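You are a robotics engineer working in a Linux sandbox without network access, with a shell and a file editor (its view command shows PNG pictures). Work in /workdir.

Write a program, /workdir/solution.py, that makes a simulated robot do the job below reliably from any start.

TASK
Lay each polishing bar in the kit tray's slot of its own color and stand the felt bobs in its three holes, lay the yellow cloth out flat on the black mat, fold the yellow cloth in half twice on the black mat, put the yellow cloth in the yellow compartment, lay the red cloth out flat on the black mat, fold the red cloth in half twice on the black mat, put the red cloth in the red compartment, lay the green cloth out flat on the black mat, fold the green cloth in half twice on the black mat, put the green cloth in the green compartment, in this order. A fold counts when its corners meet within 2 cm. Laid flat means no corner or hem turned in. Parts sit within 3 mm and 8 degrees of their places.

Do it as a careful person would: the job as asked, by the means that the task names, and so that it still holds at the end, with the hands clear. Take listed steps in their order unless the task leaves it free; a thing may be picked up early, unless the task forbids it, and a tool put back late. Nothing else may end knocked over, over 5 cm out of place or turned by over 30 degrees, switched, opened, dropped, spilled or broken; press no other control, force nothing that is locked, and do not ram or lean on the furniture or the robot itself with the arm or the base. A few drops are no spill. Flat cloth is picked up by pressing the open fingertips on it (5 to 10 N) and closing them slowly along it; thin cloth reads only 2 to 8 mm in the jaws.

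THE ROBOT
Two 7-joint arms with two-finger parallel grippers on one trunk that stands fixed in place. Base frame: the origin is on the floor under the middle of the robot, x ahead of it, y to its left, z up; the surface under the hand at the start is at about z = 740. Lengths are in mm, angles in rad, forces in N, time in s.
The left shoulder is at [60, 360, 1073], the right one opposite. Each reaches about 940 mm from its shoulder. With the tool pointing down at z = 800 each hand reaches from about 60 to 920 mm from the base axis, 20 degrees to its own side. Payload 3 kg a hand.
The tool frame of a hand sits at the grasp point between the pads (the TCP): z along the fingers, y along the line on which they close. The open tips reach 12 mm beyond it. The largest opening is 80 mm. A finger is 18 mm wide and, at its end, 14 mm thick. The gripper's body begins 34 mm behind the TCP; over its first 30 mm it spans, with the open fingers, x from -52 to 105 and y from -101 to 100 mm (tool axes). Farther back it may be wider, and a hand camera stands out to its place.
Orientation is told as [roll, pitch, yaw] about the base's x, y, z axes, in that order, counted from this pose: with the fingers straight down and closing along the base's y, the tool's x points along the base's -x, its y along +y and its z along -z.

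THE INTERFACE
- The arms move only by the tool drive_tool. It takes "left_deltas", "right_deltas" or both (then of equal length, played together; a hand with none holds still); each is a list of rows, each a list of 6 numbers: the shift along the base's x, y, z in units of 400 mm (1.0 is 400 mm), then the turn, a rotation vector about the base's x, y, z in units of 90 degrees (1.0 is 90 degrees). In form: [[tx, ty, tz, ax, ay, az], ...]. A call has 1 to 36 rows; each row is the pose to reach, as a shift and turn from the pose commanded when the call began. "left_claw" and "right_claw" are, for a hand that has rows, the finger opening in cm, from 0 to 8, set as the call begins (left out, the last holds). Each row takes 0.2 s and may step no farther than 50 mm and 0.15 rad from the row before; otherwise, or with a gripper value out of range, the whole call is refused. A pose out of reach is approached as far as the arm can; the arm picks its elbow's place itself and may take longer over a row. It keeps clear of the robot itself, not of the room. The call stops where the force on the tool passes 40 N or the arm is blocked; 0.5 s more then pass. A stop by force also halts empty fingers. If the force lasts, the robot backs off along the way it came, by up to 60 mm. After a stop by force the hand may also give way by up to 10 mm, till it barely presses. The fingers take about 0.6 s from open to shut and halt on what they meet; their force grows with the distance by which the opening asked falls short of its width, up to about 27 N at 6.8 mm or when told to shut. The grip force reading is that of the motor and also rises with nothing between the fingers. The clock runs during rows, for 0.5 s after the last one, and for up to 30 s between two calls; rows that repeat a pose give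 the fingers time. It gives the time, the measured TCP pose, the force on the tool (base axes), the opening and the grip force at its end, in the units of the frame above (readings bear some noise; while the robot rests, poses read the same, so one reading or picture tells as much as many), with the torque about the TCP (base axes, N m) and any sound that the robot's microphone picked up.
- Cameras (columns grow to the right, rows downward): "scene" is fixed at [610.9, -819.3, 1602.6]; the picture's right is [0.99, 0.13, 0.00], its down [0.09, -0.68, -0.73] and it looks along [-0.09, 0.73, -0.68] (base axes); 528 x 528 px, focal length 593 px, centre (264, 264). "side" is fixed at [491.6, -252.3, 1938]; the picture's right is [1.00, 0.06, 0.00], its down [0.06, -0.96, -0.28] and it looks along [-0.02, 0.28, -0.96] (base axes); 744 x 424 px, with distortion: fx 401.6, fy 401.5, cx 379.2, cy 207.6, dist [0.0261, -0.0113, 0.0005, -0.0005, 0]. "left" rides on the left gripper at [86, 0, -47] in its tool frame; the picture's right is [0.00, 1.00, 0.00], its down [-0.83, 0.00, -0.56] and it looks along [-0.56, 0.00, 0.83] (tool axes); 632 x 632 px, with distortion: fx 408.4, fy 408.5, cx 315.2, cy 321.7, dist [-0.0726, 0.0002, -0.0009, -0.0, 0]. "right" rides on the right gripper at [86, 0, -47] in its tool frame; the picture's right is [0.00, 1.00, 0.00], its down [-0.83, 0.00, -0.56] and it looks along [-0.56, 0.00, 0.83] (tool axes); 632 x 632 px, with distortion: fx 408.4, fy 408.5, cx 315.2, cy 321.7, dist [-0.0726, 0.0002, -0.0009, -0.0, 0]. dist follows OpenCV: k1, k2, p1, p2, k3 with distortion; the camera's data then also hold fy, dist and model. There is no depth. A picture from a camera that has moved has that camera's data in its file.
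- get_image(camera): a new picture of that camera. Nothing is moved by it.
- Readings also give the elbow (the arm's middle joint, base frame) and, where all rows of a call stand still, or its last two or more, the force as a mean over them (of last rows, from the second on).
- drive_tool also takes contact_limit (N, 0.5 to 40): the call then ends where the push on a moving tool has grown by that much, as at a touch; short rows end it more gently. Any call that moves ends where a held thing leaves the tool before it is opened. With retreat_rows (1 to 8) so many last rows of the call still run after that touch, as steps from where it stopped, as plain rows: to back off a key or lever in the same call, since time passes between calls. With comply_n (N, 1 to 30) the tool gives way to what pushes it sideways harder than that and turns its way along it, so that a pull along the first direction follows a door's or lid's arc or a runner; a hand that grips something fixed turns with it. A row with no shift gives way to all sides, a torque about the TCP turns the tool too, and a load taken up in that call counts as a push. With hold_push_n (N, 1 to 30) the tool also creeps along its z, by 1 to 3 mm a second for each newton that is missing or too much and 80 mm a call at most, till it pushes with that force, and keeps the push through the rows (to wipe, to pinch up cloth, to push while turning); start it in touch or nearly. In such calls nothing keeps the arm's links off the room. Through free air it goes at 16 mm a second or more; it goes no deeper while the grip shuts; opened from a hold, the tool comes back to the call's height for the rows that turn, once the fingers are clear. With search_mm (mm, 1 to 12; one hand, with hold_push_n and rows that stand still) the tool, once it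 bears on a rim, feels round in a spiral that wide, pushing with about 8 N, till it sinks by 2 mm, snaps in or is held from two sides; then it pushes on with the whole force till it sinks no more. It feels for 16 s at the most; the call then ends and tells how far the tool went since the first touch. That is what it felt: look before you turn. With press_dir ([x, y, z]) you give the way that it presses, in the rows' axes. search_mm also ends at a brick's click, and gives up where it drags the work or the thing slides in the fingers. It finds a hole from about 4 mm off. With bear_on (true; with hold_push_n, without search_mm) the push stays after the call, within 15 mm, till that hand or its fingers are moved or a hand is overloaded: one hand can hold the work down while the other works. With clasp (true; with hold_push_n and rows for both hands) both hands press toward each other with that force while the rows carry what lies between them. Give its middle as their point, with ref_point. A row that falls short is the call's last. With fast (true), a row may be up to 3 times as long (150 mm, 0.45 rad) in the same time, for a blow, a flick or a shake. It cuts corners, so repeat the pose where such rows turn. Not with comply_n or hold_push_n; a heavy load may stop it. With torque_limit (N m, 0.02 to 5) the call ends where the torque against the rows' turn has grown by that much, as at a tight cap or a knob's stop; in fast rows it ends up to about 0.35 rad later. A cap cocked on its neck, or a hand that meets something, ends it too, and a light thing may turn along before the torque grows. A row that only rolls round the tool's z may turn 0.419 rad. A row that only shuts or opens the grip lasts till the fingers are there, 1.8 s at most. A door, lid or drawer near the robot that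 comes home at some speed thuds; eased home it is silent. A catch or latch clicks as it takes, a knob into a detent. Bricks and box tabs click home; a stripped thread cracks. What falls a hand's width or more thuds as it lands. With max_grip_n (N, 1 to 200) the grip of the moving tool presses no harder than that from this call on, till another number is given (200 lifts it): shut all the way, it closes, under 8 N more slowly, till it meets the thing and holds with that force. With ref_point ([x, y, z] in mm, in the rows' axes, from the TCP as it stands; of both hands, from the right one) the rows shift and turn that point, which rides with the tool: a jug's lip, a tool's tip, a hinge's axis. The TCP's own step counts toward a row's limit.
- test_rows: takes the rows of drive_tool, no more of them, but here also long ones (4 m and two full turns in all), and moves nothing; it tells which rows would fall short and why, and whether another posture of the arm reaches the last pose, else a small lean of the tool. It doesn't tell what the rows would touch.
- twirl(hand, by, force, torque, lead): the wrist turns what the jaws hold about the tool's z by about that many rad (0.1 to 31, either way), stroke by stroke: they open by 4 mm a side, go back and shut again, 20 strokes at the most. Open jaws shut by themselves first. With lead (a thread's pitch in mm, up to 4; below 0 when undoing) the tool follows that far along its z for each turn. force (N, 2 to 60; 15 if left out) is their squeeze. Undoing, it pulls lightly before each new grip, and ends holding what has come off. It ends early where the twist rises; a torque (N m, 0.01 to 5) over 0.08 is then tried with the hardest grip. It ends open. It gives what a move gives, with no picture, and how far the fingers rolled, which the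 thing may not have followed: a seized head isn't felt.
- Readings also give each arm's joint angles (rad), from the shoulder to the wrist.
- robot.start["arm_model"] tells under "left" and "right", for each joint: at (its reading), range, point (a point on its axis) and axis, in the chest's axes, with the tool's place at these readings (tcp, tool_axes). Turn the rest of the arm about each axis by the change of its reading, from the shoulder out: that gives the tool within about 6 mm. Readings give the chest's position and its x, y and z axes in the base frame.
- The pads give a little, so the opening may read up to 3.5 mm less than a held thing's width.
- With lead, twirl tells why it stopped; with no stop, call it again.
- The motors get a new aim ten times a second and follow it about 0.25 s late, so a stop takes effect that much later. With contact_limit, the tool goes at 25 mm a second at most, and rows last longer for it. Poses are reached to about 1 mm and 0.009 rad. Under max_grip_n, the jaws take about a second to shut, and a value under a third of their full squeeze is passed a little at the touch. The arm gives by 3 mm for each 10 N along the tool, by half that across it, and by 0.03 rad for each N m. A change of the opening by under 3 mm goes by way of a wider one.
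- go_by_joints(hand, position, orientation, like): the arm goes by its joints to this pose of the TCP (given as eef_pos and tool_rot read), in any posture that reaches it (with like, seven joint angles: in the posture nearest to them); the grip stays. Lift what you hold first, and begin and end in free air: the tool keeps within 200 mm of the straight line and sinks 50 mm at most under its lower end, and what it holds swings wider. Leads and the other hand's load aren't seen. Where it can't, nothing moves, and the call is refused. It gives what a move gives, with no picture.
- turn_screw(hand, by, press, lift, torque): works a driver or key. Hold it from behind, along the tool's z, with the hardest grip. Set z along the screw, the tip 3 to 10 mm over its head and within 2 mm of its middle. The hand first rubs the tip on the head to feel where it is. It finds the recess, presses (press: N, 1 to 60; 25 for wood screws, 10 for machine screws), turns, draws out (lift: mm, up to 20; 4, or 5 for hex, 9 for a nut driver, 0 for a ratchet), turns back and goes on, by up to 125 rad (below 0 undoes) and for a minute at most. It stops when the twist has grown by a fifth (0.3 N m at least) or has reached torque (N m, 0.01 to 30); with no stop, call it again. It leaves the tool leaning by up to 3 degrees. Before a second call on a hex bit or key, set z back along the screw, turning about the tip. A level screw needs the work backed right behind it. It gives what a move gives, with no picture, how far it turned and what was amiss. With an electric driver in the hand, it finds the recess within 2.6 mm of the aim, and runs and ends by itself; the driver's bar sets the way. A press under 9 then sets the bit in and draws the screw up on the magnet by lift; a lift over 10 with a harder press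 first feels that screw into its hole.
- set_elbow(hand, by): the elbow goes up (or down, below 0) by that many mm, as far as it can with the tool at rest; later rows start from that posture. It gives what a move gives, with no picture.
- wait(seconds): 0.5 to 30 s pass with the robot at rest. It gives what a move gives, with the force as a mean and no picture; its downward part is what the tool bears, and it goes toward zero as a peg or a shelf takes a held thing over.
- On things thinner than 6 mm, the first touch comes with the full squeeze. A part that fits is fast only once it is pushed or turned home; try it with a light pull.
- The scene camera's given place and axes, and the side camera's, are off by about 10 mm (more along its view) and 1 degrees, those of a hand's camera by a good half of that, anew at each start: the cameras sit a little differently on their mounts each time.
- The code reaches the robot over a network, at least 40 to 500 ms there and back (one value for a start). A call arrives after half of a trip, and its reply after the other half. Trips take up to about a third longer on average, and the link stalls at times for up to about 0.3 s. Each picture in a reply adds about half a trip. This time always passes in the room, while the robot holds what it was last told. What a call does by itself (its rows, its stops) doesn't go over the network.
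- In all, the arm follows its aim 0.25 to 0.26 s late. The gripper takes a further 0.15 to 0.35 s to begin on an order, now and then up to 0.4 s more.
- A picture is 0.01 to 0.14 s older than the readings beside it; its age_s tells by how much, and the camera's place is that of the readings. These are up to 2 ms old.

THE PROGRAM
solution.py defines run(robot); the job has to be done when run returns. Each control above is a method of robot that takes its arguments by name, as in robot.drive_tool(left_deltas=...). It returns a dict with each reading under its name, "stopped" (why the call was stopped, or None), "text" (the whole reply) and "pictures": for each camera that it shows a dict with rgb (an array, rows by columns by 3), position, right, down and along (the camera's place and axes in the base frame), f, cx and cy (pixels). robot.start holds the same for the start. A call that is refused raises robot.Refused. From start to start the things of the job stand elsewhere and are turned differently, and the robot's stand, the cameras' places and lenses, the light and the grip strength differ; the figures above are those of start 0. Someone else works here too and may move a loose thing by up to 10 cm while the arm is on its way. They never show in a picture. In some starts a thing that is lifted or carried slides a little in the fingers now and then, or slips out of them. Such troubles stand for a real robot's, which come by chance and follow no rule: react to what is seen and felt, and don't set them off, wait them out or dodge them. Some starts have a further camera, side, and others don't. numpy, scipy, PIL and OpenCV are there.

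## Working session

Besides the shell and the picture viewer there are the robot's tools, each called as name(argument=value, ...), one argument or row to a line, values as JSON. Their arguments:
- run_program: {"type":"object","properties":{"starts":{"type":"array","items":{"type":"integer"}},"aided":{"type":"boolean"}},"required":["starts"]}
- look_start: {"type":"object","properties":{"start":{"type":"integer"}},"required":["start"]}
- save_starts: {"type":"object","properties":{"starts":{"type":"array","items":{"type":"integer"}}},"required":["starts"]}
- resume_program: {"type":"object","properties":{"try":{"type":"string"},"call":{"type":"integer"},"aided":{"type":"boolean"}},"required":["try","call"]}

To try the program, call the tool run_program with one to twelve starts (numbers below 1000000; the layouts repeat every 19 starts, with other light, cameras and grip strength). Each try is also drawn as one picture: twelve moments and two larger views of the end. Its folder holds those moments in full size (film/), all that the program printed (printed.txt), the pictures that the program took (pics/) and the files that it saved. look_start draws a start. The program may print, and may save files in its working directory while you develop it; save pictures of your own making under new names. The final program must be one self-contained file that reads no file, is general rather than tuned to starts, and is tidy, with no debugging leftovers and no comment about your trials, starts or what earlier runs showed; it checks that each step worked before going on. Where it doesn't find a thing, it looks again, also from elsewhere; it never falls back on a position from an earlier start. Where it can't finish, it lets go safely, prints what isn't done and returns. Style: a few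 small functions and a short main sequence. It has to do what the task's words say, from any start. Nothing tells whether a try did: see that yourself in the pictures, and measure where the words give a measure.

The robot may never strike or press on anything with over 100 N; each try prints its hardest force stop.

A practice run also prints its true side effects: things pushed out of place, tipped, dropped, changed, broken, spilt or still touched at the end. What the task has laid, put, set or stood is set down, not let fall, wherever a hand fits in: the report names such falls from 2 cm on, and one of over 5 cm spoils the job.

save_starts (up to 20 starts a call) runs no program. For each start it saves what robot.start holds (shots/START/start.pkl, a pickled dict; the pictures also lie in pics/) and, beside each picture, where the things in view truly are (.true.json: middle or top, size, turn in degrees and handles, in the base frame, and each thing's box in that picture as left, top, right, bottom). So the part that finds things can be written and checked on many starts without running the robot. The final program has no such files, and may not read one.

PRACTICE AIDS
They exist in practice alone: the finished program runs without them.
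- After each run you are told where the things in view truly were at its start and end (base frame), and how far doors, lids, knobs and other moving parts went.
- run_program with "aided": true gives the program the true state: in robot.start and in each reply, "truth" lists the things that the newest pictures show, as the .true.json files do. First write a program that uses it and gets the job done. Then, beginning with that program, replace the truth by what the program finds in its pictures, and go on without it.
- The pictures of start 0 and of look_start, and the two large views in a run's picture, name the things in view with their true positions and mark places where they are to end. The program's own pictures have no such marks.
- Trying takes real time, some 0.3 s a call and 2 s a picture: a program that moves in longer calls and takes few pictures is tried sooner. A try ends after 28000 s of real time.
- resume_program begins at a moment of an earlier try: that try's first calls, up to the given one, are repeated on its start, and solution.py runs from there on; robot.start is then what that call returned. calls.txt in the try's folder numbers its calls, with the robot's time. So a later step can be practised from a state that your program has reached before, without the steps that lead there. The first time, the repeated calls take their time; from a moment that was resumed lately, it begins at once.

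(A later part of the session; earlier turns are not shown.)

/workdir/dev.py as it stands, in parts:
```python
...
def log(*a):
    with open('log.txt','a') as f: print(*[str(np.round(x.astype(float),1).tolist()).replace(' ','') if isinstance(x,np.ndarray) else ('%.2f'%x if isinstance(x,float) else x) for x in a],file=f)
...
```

run_program(
  starts=[0,1,3,5,7,8,15,17,9,11,12,2],
  aided=true,
)

```text
start 0: the program ran to its end; ended at 371 s after 206 calls; force stops 1, the hardest at 40 N; side effects: none; picture: runs/023_start0/film.png
truly, at the start (base frame, mm): felt bob middle [728.0, -94.0, 772.0], turned -62.0 degrees; felt bob middle [747.0, -129.0, 772.0], turned -62.0 degrees; felt bob middle [766.0, -165.0, 772.0], turned -62.0 degrees; white polishing bar middle [732.0, 62.0, 752.0], turned -96.0 degrees; brown polishing bar middle [690.0, 1.0, 752.0], turned -97.0 degrees; blue polishing bar middle [714.0, 140.0, 752.0], turned -94.0 degrees; yellow cloth middle [430.0, 384.0, 755.0]; black mat top [480.0, 130.0, 743.0], turned -90.0 degrees; yellow compartment top [427.0, -122.0, 746.0], turned -90.0 degrees; red cloth middle [602.0, 380.0, 753.0]; red compartment top [427.0, -288.0, 746.0], turned -90.0 degrees; green cloth middle [716.0, 236.0, 755.0]; green compartment top [593.0, -288.0, 746.0], turned -90.0 degrees; cream impeller middle [385.0, -550.0, 746.0], turned -76.0 degrees; hose tail middle [560.0, -545.0, 776.0], turned -90.0 degrees; cream impeller middle [467.0, -550.0, 746.0], turned -68.0 degrees
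truly, at the end (base frame, mm): felt bob middle [728.0, -94.0, 772.0], turned -62.0 degrees; felt bob middle [747.0, -129.0, 772.0], turned -62.0 degrees; felt bob middle [766.0, -165.0, 772.0], turned -62.0 degrees; white polishing bar middle [732.0, 62.0, 752.0], turned -96.0 degrees; brown polishing bar middle [690.0, 1.0, 752.0], turned -97.0 degrees; blue polishing bar middle [714.0, 140.0, 752.0], turned -94.0 degrees; yellow cloth middle [409.0, 161.0, 753.0]; black mat top [480.0, 130.0, 743.0], turned -90.0 degrees; yellow compartment top [427.0, -122.0, 746.0], turned -90.0 degrees; red cloth middle [602.0, 380.0, 753.0]; red compartment top [427.0, -288.0, 746.0], turned -90.0 degrees; green cloth middle [716.0, 236.0, 755.0]; green compartment top [593.0, -288.0, 746.0], turned -90.0 degrees; red poppet middle [560.0, -489.0, 765.0], turned -90.0 degrees; hose tail middle [560.0, -545.0, 776.0], turned -90.0 degrees; cream impeller middle [467.0, -550.0, 746.0], turned -68.0 degrees
pack_cloth (yellow): stopped in row 15 (left hand): the arm was blocked (arm near the other arm); the commanded pose is now the measured one
pack_cloth (yellow): stopped in row 20 (left hand): the held thing left the tool; the commanded pose is now the measured one
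pack_cloth (yellow): the cloth does not lie flat

start 1: the program ran to its end; ended at 725 s after 386 calls; force stops 0; side effects: none; picture: runs/023_start1/film.png
truly, at the start (base frame, mm): felt bob middle [761.0, -102.0, 772.0], turned -120.0 degrees; felt bob middle [741.0, -137.0, 772.0], turned -120.0 degrees; felt bob middle [721.0, -172.0, 772.0], turned -120.0 degrees; white polishing bar middle [714.0, 56.0, 752.0], turned -87.0 degrees; brown polishing bar middle [690.0, -2.0, 752.0], turned -92.0 degrees; blue polishing bar middle [722.0, 137.0, 752.0], turned -81.0 degrees; yellow cloth middle [430.0, 384.0, 755.0]; black mat top [480.0, 130.0, 743.0], turned -90.0 degrees; yellow compartment top [427.0, -122.0, 746.0], turned -90.0 degrees; red cloth middle [602.0, 380.0, 753.0]; red compartment top [427.0, -288.0, 746.0], turned -90.0 degrees; green cloth middle [716.0, 236.0, 755.0]; green compartment top [593.0, -288.0, 746.0], turned -90.0 degrees; narrow drilled block middle [741.0, -137.0, 751.0], turned -120.0 degrees; polishing kit tray middle [510.0, -205.0, 757.0], turned -90.0 degrees; red poppet middle [560.0, -489.0, 765.0], turned -90.0 degrees
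truly, at the end (base frame, mm): felt bob middle [761.0, -102.0, 772.0], turned -120.0 degrees; felt bob middle [741.0, -137.0, 772.0], turned -120.0 degrees; felt bob middle [721.0, -172.0, 772.0], turned -120.0 degrees; white polishing bar middle [735.0, 59.0, 752.0], turned -83.0 degrees; brown polishing bar middle [690.0, -2.0, 752.0], turned -92.0 degrees; blue polishing bar middle [722.0, 137.0, 752.0], turned -81.0 degrees; yellow cloth middle [373.0, 167.0, 754.0]; black mat top [480.0, 130.0, 743.0], turned -90.0 degrees; yellow compartment top [427.0, -122.0, 746.0], turned -90.0 degrees; red cloth middle [602.0, 380.0, 753.0]; red compartment top [427.0, -288.0, 746.0], turned -90.0 degrees; green cloth middle [716.0, 237.0, 755.0]; green compartment top [593.0, -288.0, 746.0], turned -90.0 degrees; red poppet middle [560.0, -489.0, 765.0], turned -90.0 degrees; hose tail middle [560.0, -545.0, 776.0], turned -90.0 degrees; cream impeller middle [467.0, -550.0, 746.0], turned -68.0 degrees
pack_cloth (yellow): the fingers missed the folded cloth
pack_cloth (yellow): the cloth does not lie flat
pack_cloth (yellow): the cloth does not lie flat

start 3: the program ran to its end; ended at 571 s after 295 calls; force stops 6, the hardest at 40 N; side effects: none; picture: runs/023_start3/film.png
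truly, at the start (base frame, mm): felt bob middle [727.0, -130.0, 772.0], turned -59.0 degrees; felt bob middle [748.0, -164.0, 772.0], turned -59.0 degrees; felt bob middle [768.0, -198.0, 772.0], turned -59.0 degrees; white polishing bar middle [680.0, 59.0, 752.0], turned -82.0 degrees; brown polishing bar middle [712.0, 5.0, 752.0], turned -87.0 degrees; blue polishing bar middle [692.0, 132.0, 752.0], turned -108.0 degrees; yellow cloth middle [430.0, 384.0, 755.0]; black mat top [480.0, 130.0, 743.0], turned -90.0 degrees; yellow compartment top [427.0, -122.0, 746.0], turned -90.0 degrees; red cloth middle [602.0, 380.0, 753.0]; red compartment top [427.0, -288.0, 746.0], turned -90.0 degrees; green cloth middle [716.0, 236.0, 755.0]; green compartment top [593.0, -288.0, 746.0], turned -90.0 degrees; polishing kit tray middle [510.0, -205.0, 757.0], turned -90.0 degrees; narrow drilled block middle [748.0, -164.0, 751.0], turned -59.0 degrees; red poppet middle [560.0, -489.0, 765.0], turned -90.0 degrees
truly, at the end (base frame, mm): felt bob middle [727.0, -130.0, 772.0], turned -59.0 degrees; felt bob middle [748.0, -164.0, 772.0], turned -59.0 degrees; felt bob middle [768.0, -198.0, 772.0], turned -59.0 degrees; white polishing bar middle [725.0, 73.0, 752.0], turned -67.0 degrees; brown polishing bar middle [712.0, 5.0, 752.0], turned -87.0 degrees; blue polishing bar middle [692.0, 132.0, 752.0], turned -108.0 degrees; yellow cloth middle [573.0, 302.0, 771.0]; black mat top [480.0, 130.0, 743.0], turned -90.0 degrees; yellow compartment top [427.0, -122.0, 746.0], turned -90.0 degrees; red cloth middle [602.0, 380.0, 753.0]; red compartment top [427.0, -288.0, 746.0], turned -90.0 degrees; green cloth middle [716.0, 237.0, 755.0]; green compartment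 top [593.0, -288.0, 746.0], turned -90.0 degrees; red poppet middle [560.0, -489.0, 765.0], turned -90.0 degrees; hose tail middle [560.0, -545.0, 776.0], turned -90.0 degrees; cream impeller middle [467.0, -550.0, 746.0], turned -68.0 degrees
pack_cloth (yellow): the cloth does not lie flat
pack_cloth (yellow): the fingers missed the lower layer
clearing the hands: stopped in row 17 (right hand): the held thing left the tool; the commanded pose is now the measured one
pack_cloth (yellow): the fingers missed the cloth

start 5: the program ran to its end; ended at 552 s after 344 calls; force stops 1, the hardest at 40 N; side effects: none; picture: runs/023_start5/film.png
truly, at the start (base frame, mm): felt bob middle [762.0, -82.0, 772.0], turned -62.0 degrees; felt bob middle [781.0, -117.0, 772.0], turned -62.0 degrees; felt bob middle [800.0, -152.0, 772.0], turned -62.0 degrees; white polishing bar middle [717.0, 60.0, 752.0], turned -82.0 degrees; brown polishing bar middle [701.0, 3.0, 752.0], turned -83.0 degrees; blue polishing bar middle [699.0, 124.0, 752.0], turned -73.0 degrees; yellow cloth middle [429.0, 384.0, 755.0]; black mat top [480.0, 130.0, 743.0], turned -90.0 degrees; yellow compartment top [427.0, -122.0, 746.0], turned -90.0 degrees; red cloth middle [602.0, 380.0, 753.0]; red compartment top [427.0, -288.0, 746.0], turned -90.0 degrees; green cloth middle [716.0, 237.0, 755.0]; green compartment top [593.0, -288.0, 746.0], turned -90.0 degrees; polishing kit tray middle [510.0, -205.0, 757.0], turned -90.0 degrees; narrow drilled block middle [781.0, -117.0, 751.0], turned -62.0 degrees; brass taper plug middle [416.0, 784.0, 769.0], turned -56.0 degrees
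truly, at the end (base frame, mm): felt bob middle [762.0, -82.0, 772.0], turned -62.0 degrees; felt bob middle [781.0, -117.0, 772.0], turned -62.0 degrees; felt bob middle [800.0, -152.0, 772.0], turned -62.0 degrees; white polishing bar middle [733.0, 64.0, 752.0], turned -78.0 degrees; brown polishing bar middle [701.0, 3.0, 752.0], turned -83.0 degrees; blue polishing bar middle [699.0, 124.0, 752.0], turned -73.0 degrees; yellow cloth middle [428.0, 383.0, 755.0]; black mat top [480.0, 130.0, 743.0], turned -90.0 degrees; yellow compartment top [427.0, -122.0, 746.0], turned -90.0 degrees; red cloth middle [602.0, 380.0, 753.0]; red compartment top [427.0, -288.0, 746.0], turned -90.0 degrees; green cloth middle [496.0, 120.0, 764.0]; green compartment top [593.0, -288.0, 746.0], turned -90.0 degrees; red poppet middle [560.0, -489.0, 765.0], turned -90.0 degrees; hose tail middle [560.0, -545.0, 776.0], turned -90.0 degrees; cream impeller middle [467.0, -550.0, 746.0], turned -68.0 degrees
pack_cloth (green): the fingers missed the hanging cloth
pack_cloth (green): the fingers missed the folded cloth
pack_cloth (green): the fingers missed the hanging cloth

start 7: the program ran to its end; ended at 596 s after 307 calls; force stops 0; side effects: none; picture: runs/023_start7/film.png
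truly, at the start (base frame, mm): felt bob middle [746.0, -133.0, 772.0], turned -85.0 degrees; felt bob middle [749.0, -173.0, 772.0], turned -85.0 degrees; felt bob middle [753.0, -212.0, 772.0], turned -85.0 degrees; white polishing bar middle [707.0, 57.0, 752.0], turned -77.0 degrees; brown polishing bar middle [690.0, -2.0, 752.0], turned -92.0 degrees; blue polishing bar middle [738.0, 131.0, 752.0], turned -76.0 degrees; yellow cloth middle [430.0, 384.0, 755.0]; black mat top [480.0, 130.0, 743.0], turned -90.0 degrees; yellow compartment top [427.0, -122.0, 746.0], turned -90.0 degrees; red cloth middle [602.0, 380.0, 753.0]; red compartment top [427.0, -288.0, 746.0], turned -90.0 degrees; green cloth middle [716.0, 236.0, 755.0]; green compartment top [593.0, -288.0, 746.0], turned -90.0 degrees; narrow drilled block middle [749.0, -173.0, 751.0], turned -85.0 degrees; polishing kit tray middle [510.0, -205.0, 757.0], turned -90.0 degrees
truly, at the end (base frame, mm): felt bob middle [746.0, -133.0, 772.0], turned -85.0 degrees; felt bob middle [749.0, -173.0, 772.0], turned -85.0 degrees; felt bob middle [753.0, -212.0, 772.0], turned -85.0 degrees; white polishing bar middle [731.0, 64.0, 752.0], turned -72.0 degrees; brown polishing bar middle [690.0, -2.0, 752.0], turned -92.0 degrees; blue polishing bar middle [738.0, 131.0, 752.0], turned -76.0 degrees; yellow cloth middle [480.0, 119.0, 762.0]; black mat top [480.0, 130.0, 743.0], turned -90.0 degrees; yellow compartment top [427.0, -122.0, 746.0], turned -90.0 degrees; red cloth middle [602.0, 380.0, 753.0]; red compartment top [427.0, -288.0, 746.0], turned -90.0 degrees; green cloth middle [716.0, 237.0, 755.0]; green compartment top [593.0, -288.0, 746.0], turned -90.0 degrees; red poppet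 middle [560.0, -489.0, 765.0], turned -90.0 degrees; hose tail middle [560.0, -545.0, 776.0], turned -90.0 degrees; cream impeller middle [467.0, -550.0, 746.0], turned -68.0 degrees
pack_cloth (yellow): the cloth does not lie flat
pack_cloth (yellow): the folded cloth slipped out of the fingers

start 8: the program ran to its end; ended at 761 s after 372 calls; force stops 1, the hardest at 40 N; side effects: pk green is still touched; picture: runs/023_start8/film.png
truly, at the start (base frame, mm): felt bob middle [761.0, -61.0, 772.0], turned -96.0 degrees; felt bob middle [757.0, -101.0, 772.0], turned -96.0 degrees; felt bob middle [753.0, -141.0, 772.0], turned -96.0 degrees; white polishing bar middle [721.0, 51.0, 752.0], turned -81.0 degrees; brown polishing bar middle [690.0, -2.0, 752.0], turned -92.0 degrees; blue polishing bar middle [709.0, 144.0, 752.0], turned -91.0 degrees; yellow cloth middle [430.0, 384.0, 755.0]; black mat top [480.0, 130.0, 743.0], turned -90.0 degrees; yellow compartment top [427.0, -122.0, 746.0], turned -90.0 degrees; red cloth middle [602.0, 380.0, 753.0]; red compartment top [427.0, -288.0, 746.0], turned -90.0 degrees; green cloth middle [716.0, 236.0, 755.0]; green compartment top [593.0, -288.0, 746.0], turned -90.0 degrees; polishing kit tray middle [510.0, -205.0, 757.0], turned -90.0 degrees; narrow drilled block middle [757.0, -101.0, 751.0], turned -96.0 degrees
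truly, at the end (base frame, mm): felt bob middle [761.0, -61.0, 772.0], turned -96.0 degrees; felt bob middle [757.0, -101.0, 772.0], turned -96.0 degrees; felt bob middle [753.0, -141.0, 772.0], turned -96.0 degrees; white polishing bar middle [736.0, 55.0, 752.0], turned -80.0 degrees; brown polishing bar middle [690.0, -2.0, 752.0], turned -92.0 degrees; blue polishing bar middle [709.0, 144.0, 752.0], turned -91.0 degrees; yellow cloth middle [405.0, 386.0, 753.0]; black mat top [480.0, 130.0, 743.0], turned -90.0 degrees; yellow compartment top [427.0, -122.0, 746.0], turned -90.0 degrees; red cloth middle [602.0, 380.0, 753.0]; red compartment top [427.0, -288.0, 746.0], turned -90.0 degrees; green cloth middle [478.0, 125.0, 747.0]; green compartment top [593.0, -288.0, 746.0], turned -90.0 degrees; polishing kit tray middle [510.0, -205.0, 757.0], turned -90.0 degrees; narrow drilled block middle [757.0, -101.0, 751.0], turned -96.0 degrees
pack_cloth (green): the folded cloth slipped out of the fingers

start 15: the program ran to its end; ended at 761 s after 363 calls; force stops 11, the hardest at 40 N; side effects: pk yellow is still touched; picture: runs/023_start15/film.png
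truly, at the start (base frame, mm): felt bob middle [712.0, -91.0, 772.0], turned -108.0 degrees; felt bob middle [700.0, -129.0, 772.0], turned -108.0 degrees; felt bob middle [688.0, -167.0, 772.0], turned -108.0 degrees; white polishing bar middle [676.0, 103.0, 752.0], turned -84.0 degrees; brown polishing bar middle [640.0, 48.0, 752.0], turned -92.0 degrees; blue polishing bar middle [694.0, 154.0, 752.0], turned -88.0 degrees; yellow cloth middle [380.0, 434.0, 755.0]; black mat top [430.0, 180.0, 743.0], turned -90.0 degrees; yellow compartment top [377.0, -72.0, 746.0], turned -90.0 degrees; red cloth middle [552.0, 430.0, 753.0]; red compartment top [377.0, -238.0, 746.0], turned -90.0 degrees; green cloth middle [666.0, 286.0, 755.0]; green compartment top [543.0, -238.0, 746.0], turned -90.0 degrees; polishing kit tray middle [460.0, -155.0, 757.0], turned -90.0 degrees
truly, at the end (base frame, mm): felt bob middle [712.0, -91.0, 772.0], turned -108.0 degrees; felt bob middle [700.0, -129.0, 772.0], turned -108.0 degrees; felt bob middle [688.0, -167.0, 772.0], turned -108.0 degrees; white polishing bar middle [686.0, 104.0, 752.0], turned -82.0 degrees; brown polishing bar middle [640.0, 48.0, 752.0], turned -92.0 degrees; blue polishing bar middle [694.0, 154.0, 752.0], turned -88.0 degrees; yellow cloth middle [431.0, 191.0, 754.0]; black mat top [430.0, 180.0, 743.0], turned -90.0 degrees; yellow compartment top [377.0, -72.0, 746.0], turned -90.0 degrees; red cloth middle [552.0, 430.0, 753.0]; red compartment top [377.0, -238.0, 746.0], turned -90.0 degrees; green cloth middle [667.0, 287.0, 755.0]; green compartment top [543.0, -238.0, 746.0], turned -90.0 degrees; polishing kit tray middle [460.0, -155.0, 757.0], turned -90.0 degrees; narrow drilled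 block middle [700.0, -129.0, 751.0], turned -108.0 degrees
pack_cloth (yellow): the hands do not get to the cloth
pack_cloth (yellow): stopped in row 15 (left hand): the arm was blocked (arm near the other arm); the commanded pose is now the measured one

start 17: the program ran to its end; ended at 760 s after 389 calls; force stops 3, the hardest at 40 N; side effects: pk yellow is still touched; picture: runs/023_start17/film.png
truly, at the start (base frame, mm): felt bob middle [811.0, -42.0, 772.0], turned -106.0 degrees; felt bob middle [800.0, -81.0, 772.0], turned -106.0 degrees; felt bob middle [789.0, -119.0, 772.0], turned -106.0 degrees; white polishing bar middle [784.0, 114.0, 752.0], turned -91.0 degrees; brown polishing bar middle [789.0, 52.0, 752.0], turned -88.0 degrees; blue polishing bar middle [764.0, 173.0, 752.0], turned -109.0 degrees; yellow cloth middle [480.0, 434.0, 755.0]; black mat top [530.0, 180.0, 743.0], turned -90.0 degrees; yellow compartment top [477.0, -72.0, 746.0], turned -90.0 degrees; red cloth middle [652.0, 430.0, 753.0]; red compartment top [477.0, -238.0, 746.0], turned -90.0 degrees; green cloth middle [766.0, 286.0, 755.0]; green compartment top [643.0, -238.0, 746.0], turned -90.0 degrees; cream impeller middle [435.0, -585.0, 746.0], turned -90.0 degrees; cream impeller middle [435.0, -500.0, 746.0], turned -76.0 degrees; cream impeller middle [517.0, -585.0, 746.0], turned -99.0 degrees
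truly, at the end (base frame, mm): felt bob middle [811.0, -42.0, 772.0], turned -106.0 degrees; felt bob middle [800.0, -81.0, 772.0], turned -106.0 degrees; felt bob middle [789.0, -119.0, 772.0], turned -106.0 degrees; white polishing bar middle [784.0, 114.0, 752.0], turned -91.0 degrees; brown polishing bar middle [789.0, 52.0, 752.0], turned -88.0 degrees; blue polishing bar middle [764.0, 173.0, 752.0], turned -109.0 degrees; yellow cloth middle [544.0, 194.0, 750.0]; black mat top [530.0, 180.0, 743.0], turned -90.0 degrees; yellow compartment top [477.0, -72.0, 746.0], turned -90.0 degrees; red cloth middle [652.0, 430.0, 753.0]; red compartment top [477.0, -238.0, 746.0], turned -90.0 degrees; green cloth middle [766.0, 287.0, 755.0]; green compartment top [643.0, -238.0, 746.0], turned -90.0 degrees; polishing kit tray middle [560.0, -155.0, 757.0], turned -90.0 degrees; narrow drilled block middle [800.0, -81.0, 751.0], turned -106.0 degrees
pack_cloth (yellow): the cloth does not lie flat

start 9: the program ran to its end; ended at 442 s after 228 calls; force stops 0; side effects: none; picture: runs/023_start9/film.png
truly, at the start (base frame, mm): felt bob middle [776.0, -63.0, 772.0], turned -120.0 degrees; felt bob middle [756.0, -98.0, 772.0], turned -120.0 degrees; felt bob middle [736.0, -133.0, 772.0], turned -120.0 degrees; white polishing bar middle [691.0, 50.0, 752.0], turned -83.0 degrees; brown polishing bar middle [690.0, -2.0, 752.0], turned -92.0 degrees; blue polishing bar middle [738.0, 111.0, 752.0], turned -79.0 degrees; yellow cloth middle [430.0, 384.0, 755.0]; black mat top [480.0, 130.0, 743.0], turned -90.0 degrees; yellow compartment top [427.0, -122.0, 746.0], turned -90.0 degrees; red cloth middle [602.0, 380.0, 753.0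]; red compartment top [427.0, -288.0, 746.0], turned -90.0 degrees; green cloth middle [716.0, 236.0, 755.0]; green compartment top [593.0, -288.0, 746.0], turned -90.0 degrees; polishing kit tray middle [510.0, -205.0, 757.0], turned -90.0 degrees; narrow drilled block middle [756.0, -98.0, 751.0], turned -120.0 degrees
truly, at the end (base frame, mm): felt bob middle [659.0, -68.0, 780.0], turned -118.0 degrees; felt bob middle [659.0, -120.0, 780.0], turned -140.0 degrees; felt bob middle [659.0, -172.0, 780.0], turned -140.0 degrees; white polishing bar middle [596.0, -69.0, 775.0], turned -90.0 degrees; brown polishing bar middle [595.0, -120.0, 775.0], turned -89.0 degrees; blue polishing bar middle [595.0, -172.0, 775.0], turned -90.0 degrees; yellow cloth middle [430.0, 384.0, 755.0]; black mat top [480.0, 130.0, 743.0], turned -90.0 degrees; yellow compartment top [429.0, -120.0, 746.0], turned -90.0 degrees; red cloth middle [602.0, 380.0, 753.0]; red compartment top [429.0, -286.0, 746.0], turned -90.0 degrees; green cloth middle [716.0, 236.0, 755.0]; green compartment top [595.0, -286.0, 746.0], turned -90.0 degrees; polishing kit tray middle [512.0, -203.0, 757.0], turned -90.0 degrees; narrow drilled block middle [756.0, -98.0, 751.0], turned -120.0 degrees
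stand_bob (0): dropped
stand_bob (2): dropped

start 11: the program ran to its end; ended at 434 s after 263 calls; force stops 0; side effects: none; picture: runs/023_start11/film.png
truly, at the start (base frame, mm): felt bob middle [727.0, -145.0, 772.0], turned -94.0 degrees; felt bob middle [724.0, -184.0, 772.0], turned -94.0 degrees; felt bob middle [721.0, -224.0, 772.0], turned -94.0 degrees; white polishing bar middle [723.0, 64.0, 752.0], turned -84.0 degrees; brown polishing bar middle [712.0, 13.0, 752.0], turned -88.0 degrees; blue polishing bar middle [713.0, 138.0, 752.0], turned -93.0 degrees; yellow cloth middle [429.0, 384.0, 755.0]; black mat top [480.0, 130.0, 743.0], turned -90.0 degrees; yellow compartment top [427.0, -122.0, 746.0], turned -90.0 degrees; red cloth middle [602.0, 380.0, 753.0]; red compartment top [427.0, -288.0, 746.0], turned -90.0 degrees; green cloth middle [716.0, 237.0, 755.0]; green compartment top [593.0, -288.0, 746.0], turned -90.0 degrees; polishing kit tray middle [510.0, -205.0, 757.0], turned -90.0 degrees; narrow drilled block middle [724.0, -184.0, 751.0], turned -94.0 degrees
truly, at the end (base frame, mm): felt bob middle [655.0, -68.0, 780.0], turned -63.0 degrees; felt bob middle [655.0, -121.0, 780.0], turned -135.0 degrees; felt bob middle [655.0, -173.0, 780.0], turned -107.0 degrees; white polishing bar middle [592.0, -69.0, 775.0], turned -89.0 degrees; brown polishing bar middle [592.0, -120.0, 775.0], turned -89.0 degrees; blue polishing bar middle [593.0, -172.0, 775.0], turned -90.0 degrees; yellow cloth middle [429.0, 384.0, 755.0]; black mat top [480.0, 130.0, 743.0], turned -90.0 degrees; yellow compartment top [426.0, -121.0, 746.0], turned -90.0 degrees; red cloth middle [602.0, 380.0, 753.0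]; red compartment top [426.0, -287.0, 746.0], turned -90.0 degrees; green cloth middle [716.0, 237.0, 755.0]; green compartment top [592.0, -286.0, 746.0], turned -90.0 degrees; polishing kit tray middle [509.0, -204.0, 757.0], turned -90.0 degrees; narrow drilled block middle [723.0, -184.0, 751.0], turned -94.0 degrees
lay_bar (blue): the fingers missed the bar
stand_bob (0): dropped
stand_bob (2): dropped

start 12: the program ran to its end; ended at 516 s after 266 calls; force stops 1, the hardest at 40 N; side effects: none; picture: runs/023_start12/film.png
truly, at the start (base frame, mm): felt bob middle [799.0, -73.0, 772.0], turned -102.0 degrees; felt bob middle [790.0, -112.0, 772.0], turned -102.0 degrees; felt bob middle [782.0, -151.0, 772.0], turned -102.0 degrees; white polishing bar middle [727.0, 52.0, 752.0], turned -78.0 degrees; brown polishing bar middle [706.0, -3.0, 752.0], turned -92.0 degrees; blue polishing bar middle [695.0, 126.0, 752.0], turned -87.0 degrees; yellow cloth middle [429.0, 384.0, 755.0]; black mat top [480.0, 130.0, 743.0], turned -90.0 degrees; yellow compartment top [427.0, -122.0, 746.0], turned -90.0 degrees; red cloth middle [602.0, 380.0, 753.0]; red compartment top [427.0, -288.0, 746.0], turned -90.0 degrees; green cloth middle [716.0, 237.0, 755.0]; green compartment top [593.0, -288.0, 746.0], turned -90.0 degrees; polishing kit tray middle [510.0, -205.0, 757.0], turned -90.0 degrees; narrow drilled block middle [790.0, -112.0, 751.0], turned -102.0 degrees
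truly, at the end (base frame, mm): felt bob middle [657.0, -71.0, 780.0], turned -51.0 degrees; felt bob middle [657.0, -123.0, 780.0], turned -130.0 degrees; felt bob middle [655.0, -176.0, 780.0], turned -64.0 degrees; white polishing bar middle [595.0, -70.0, 775.0], turned -91.0 degrees; brown polishing bar middle [593.0, -122.0, 775.0], turned -90.0 degrees; blue polishing bar middle [592.0, -175.0, 775.0], turned -91.0 degrees; yellow cloth middle [429.0, 384.0, 755.0]; black mat top [480.0, 130.0, 743.0], turned -90.0 degrees; yellow compartment top [427.0, -121.0, 746.0], turned -91.0 degrees; red cloth middle [602.0, 380.0, 753.0]; red compartment top [425.0, -287.0, 746.0], turned -91.0 degrees; green cloth middle [716.0, 237.0, 755.0]; green compartment top [591.0, -289.0, 746.0], turned -91.0 degrees; polishing kit tray middle [509.0, -205.0, 757.0], turned -91.0 degrees; narrow drilled block middle [789.0, -112.0, 751.0], turned -104.0 degrees
stand_bob (0): dropped
stand_bob (2): dropped

start 2: the program ran to its end; ended at 425 s after 260 calls; force stops 0; side effects: none; picture: runs/023_start2/film.png
truly, at the start (base frame, mm): felt bob middle [797.0, 0.0, 772.0], turned -66.0 degrees; felt bob middle [813.0, -37.0, 772.0], turned -66.0 degrees; felt bob middle [830.0, -73.0, 772.0], turned -66.0 degrees; white polishing bar middle [690.0, 58.0, 752.0], turned -87.0 degrees; brown polishing bar middle [701.0, 0.0, 752.0], turned -83.0 degrees; blue polishing bar middle [736.0, 131.0, 752.0], turned -77.0 degrees; yellow cloth middle [430.0, 384.0, 755.0]; black mat top [480.0, 130.0, 743.0], turned -90.0 degrees; yellow compartment top [427.0, -122.0, 746.0], turned -90.0 degrees; red cloth middle [602.0, 380.0, 753.0]; red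 compartment top [427.0, -288.0, 746.0], turned -90.0 degrees; green cloth middle [716.0, 236.0, 755.0]; green compartment top [593.0, -288.0, 746.0], turned -90.0 degrees; cream impeller middle [385.0, -550.0, 746.0], turned -76.0 degrees; hose tail middle [560.0, -545.0, 776.0], turned -90.0 degrees; cream impeller middle [467.0, -550.0, 746.0], turned -68.0 degrees
truly, at the end (base frame, mm): felt bob middle [658.0, -174.0, 780.0], turned 179.0 degrees; felt bob middle [658.0, -122.0, 780.0], turned -56.0 degrees; felt bob middle [658.0, -70.0, 780.0], turned -66.0 degrees; white polishing bar middle [595.0, -70.0, 775.0], turned -90.0 degrees; brown polishing bar middle [595.0, -121.0, 775.0], turned -90.0 degrees; blue polishing bar middle [595.0, -173.0, 775.0], turned -90.0 degrees; yellow cloth middle [430.0, 384.0, 755.0]; black mat top [480.0, 130.0, 743.0], turned -90.0 degrees; yellow compartment top [428.0, -121.0, 746.0], turned -90.0 degrees; red cloth middle [602.0, 380.0, 753.0]; red compartment top [428.0, -287.0, 746.0], turned -90.0 degrees; green cloth middle [716.0, 236.0, 755.0]; green compartment top [594.0, -288.0, 746.0], turned -90.0 degrees; polishing kit tray middle [511.0, -204.0, 757.0], turned -90.0 degrees; narrow drilled block middle [813.0, -41.0, 751.0], turned -66.0 degrees
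stand_bob (0): dropped
stand_bob (0): the part is not in its place
stand_bob (1): dropped
```

```bash
cd /workdir && cat > tmp/s2.py <<'E'
import re,sys,glob
run=sys.argv[1]
for s in sys.argv[2:]:
    L=open(f'runs/{run}_start{s}/log.txt').read().split('\n'); o=''; pic=0; who=''; t=0; q=False
    for i,l in enumerate(L):
        m=re.match(r't(\d+) ',l)
        if m: t=int(m.group(1))
        w=l.split()
        if l.startswith('  pic'): pic=w[1]; who=w[3] if len(w)>3 else ''
        if l.startswith('VARIANT'): o+='\n  t%d V %s'%(t,','.join(w[1:]))
        if l.startswith('LEN'): o+=' L%d'%float(w[1])
        if l.startswith('CLOTH'):
            prev=[x for x in L[max(0,i-12):i] if re.match(r't\d+ ',x) and 'view_mat' not in x and 'park' not in x]
            tag=prev[-1].split()[1] if prev else ''; q=True
            tag='T' if 'open_up' in who else 'd' if 'draw' in tag else 'O' if 'open_up' in tag else 'A' if 'anew' in tag else 'F' if 'fold' in tag else 'c' if 'centre' in tag else '?'
            o+=' %s%s:%s'%(tag,pic,w[1][1:4] if w[1][0]=='0' else '1')
        if l.startswith('   blunt') and L[i+1].startswith('   BL'): o+=str([int(float(x)) for x in w[1][1:-1].split(',')]).replace(' ','')
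        if l.startswith('   QUAD') and q and tag in 'dFc': q=False; o+='Q'+str([int(float(x)) for x in w[1][1:-1].split(',')]).replace(' ','')+'s%d'%float(w[-1])
        if l.startswith('FLAT!'): o+=' FLAT!\n      '
        if l.startswith('BARED'): o+=' B%s:%d'%(pic,float(w[3]))
        if l.startswith('UNDER'): o+=' U%s:%s'%(pic,w[1])
        if l.startswith('   PACKET'): o+=' P%dx%d'%(float(w[2]),float(w[3]))
        if l.startswith('LEVER'): o+=' lv%.1f/%d'%(float(w[1]),float(w[2]))
        if l.startswith('CLAMP'): o+=' CL%s:%s'%(pic,w[1])
        if l.startswith('HANGW'): o+=' H'+w[1]
        if l.startswith('STOWED'): o+=' ST%s:%s %dx%d'%(pic,w[1],float(w[3]),float(w[4]))
        if l.startswith('TROUBLE'): o+=' !'+re.sub(r'stopped in row \d+ ','',' '.join(w[1 if w[0][-1]=='2' else 3:]))[:42]
        if l.startswith('DONE') and w[1] in('yellow','red','green'): o+=' '+l
    print(s,o)
E
python3 tmp/s2.py 023 0 1 3 5 7 8 15 17
```

```text
0 
  t40 V yellow,17,8,8,None L279 T18:.48 O19:.77 !(left hand): the arm was blocked (arm near
  t166 V yellow,17,8,0,12 L264 T27:.41 !(left hand): the held thing left the tool;
  t261 V yellow,15,6.50,8,None L260 T35:.27 O36:.27 !the cloth does not lie flat DONE yellow False
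1 
  t43 V yellow,17,8,0,12 L273 T18:.54 O19:.76 A20:.80 d21:1[14,11,12,11]Q[243,243,242,241]s5 FLAT!
       F22:.51Q[123,245,122,250]s6 B24:14 U26:0.00 F27:.26 P140x124 lv5.6/36 lv5.0/39 lv4.4/33 lv3.8/38 CL30:3.60 ?31:.23 lv5.6/35 lv5.0/32 lv4.4/32 lv3.8/27 CL32:3.80 ?33:.21 lv5.6/30 lv5.0/32 lv4.4/37 lv3.8/35 CL34:4.10 ?35:.20 !the fingers missed the folded cloth
  t412 V yellow,15,6.50,8,None L278 T43:.35 O44:.39 !the cloth does not lie flat
  t525 V yellow,19,9,12,12 L290 T52:.49 O53:.73 A54:.39 d55:.39[59,22,6,14]Q[186,195,135,223]s89 d56:.40[23,12,7,8]Q[183,14,302,217]s60 !the cloth does not lie flat DONE yellow False
3 
  t42 V yellow,15,6.50,8,None L277 T18:.34 O19:.36 !the cloth does not lie flat
  t170 V yellow,19,9,12,12 L274 T28:.49 O29:.78 A30:.87 d31:.98[10,12,10,12]Q[238,244,232,240]s10 d32:.91[11,19,12,13]Q[221,241,220,238]s18 A33:.88 d34:1[10,14,10,11]Q[240,246,246,239]s5 FLAT!
       F35:.49Q[108,247,123,250]s5 B37:16 U39:1.00 !the fingers missed the lower layer !(right hand): the held thing left the tool
  t514 V yellow,17,8,8,None !the fingers missed the cloth DONE yellow False
5 
  t39 V green,19,9,12,12 !the fingers missed the hanging cloth
  t111 V green,17,8,8,None L281 T28:.50 O29:.79 A30:.85 d31:1[11,10,12,13]Q[243,247,242,238]s6 FLAT!
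       F32:.51Q[125,244,121,248]s7 B34:15 U36:0.00 F37:.28 P140x133 lv5.6/28 CL40:2.50 ?41:.28 lv5.6/21 CL42:3.00 ?43:.26 lv5.6/23 CL44:3.10 ?45:.26 !the fingers missed the folded cloth
  t444 V green,17,8,0,12 L227 !the fingers missed the hanging cloth DONE green False
7 
  t44 V yellow,17,8,8,12 L297 T18:.49 O19:.79 A20:.33 d21:.33[13,23,14,11]Q[71,246,87,246]s10 d22:.40[13,17,28,13]Q[99,228,91,241]s12 !the cloth does not lie flat
  t246 V yellow,17,8,0,None L292 T33:.47 O34:.86 A35:.89 d36:1[13,12,13,12]Q[242,243,243,241]s3 FLAT!
       F37:.51Q[121,250,120,246]s11 B39:13 U41:0.00 F42:.25 P128x125 lv5.6/35 CL45:3.00 ?46:.24 lv5.6/28 CL47:8.10 H2.60 !the folded cloth slipped out of the finger
8 
  t46 V green,17,8,0,None L301 T18:.58 O19:1 A20:.91 d21:1[14,10,12,14]Q[245,246,246,246]s5 FLAT!
       F22:.51Q[124,251,117,251]s8 B24:17 U26:0.00 F27:.27 P139x128 lv5.6/34 CL30:3.20 ?31:.26 lv5.6/41 CL32:7.20 H2.80 !the folded cloth slipped out of the finger
  t420 V green,15,6.50,8,12 L272 T41:.54 O42:.86 A43:.91 d44:1[11,12,10,18]Q[246,244,246,244]s6 d45:1[9,13,9,18]Q[243,245,243,241]s5 A46:.91 d47:1[13,10,10,12]Q[249,248,246,242]s3 FLAT!
       F48:.52Q[126,249,121,250]s6 B50:12
15 
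  t46 V yellow,15,6.50,8,12 L304 T18:.45 O19:.75 A20:.68 d21:.71[12,11,9,28]Q[159,228,176,246]s30 !the hands do not get to the cloth
  t251 V yellow,19,9,12,None L265 T29:.53 O30:.80 !(left hand): the arm was blocked (arm near
  t406 V yellow,17,8,8,12 L277 T38:.46 O39:.83 A40:.87 d41:1[14,12,10,10]Q[240,239,244,244]s6 FLAT!
       F42:.50Q[122,244,119,244]s5 B44:17 U46:0.00 F47:.25 P132x127 lv5.6/41 lv5.0/37 lv4.4/36 lv3.8/36 CL50:2.60
17 
  t42 V yellow,19,9,12,None L275 T18:.52 O19:.77 A20:.87 d21:.98[17,10,10,14]Q[239,240,243,238]s5 d22:.98[15,9,10,13]Q[236,243,240,238]s5 c23:.98Q[243,237,244,237]s16 A24:.83 d25:1[17,9,10,8]Q[241,245,245,241]s6 d26:.99[15,10,10,10]Q[237,245,242,240]s7 c27:1Q[247,240,244,241]s13 !the cloth does not lie flat
  t350 V yellow,17,8,8,12 L291 T35:.38 O36:.81 A37:.92 d38:.99[11,12,12,14]Q[241,241,242,242]s9 d39:.98[12,11,10,14]Q[235,243,241,242]s8 c40:.99Q[245,237,243,242]s10 A41:.86 d42:1[13,10,12,10]Q[243,245,243,242]s6 FLAT!
       F43:.51Q[121,245,121,247]s9 B45:16 U47:0.00 F48:.26 P134x127 lv5.6/36 lv5.0/29 lv4.4/31 lv3.8/28 CL51:3.50
```

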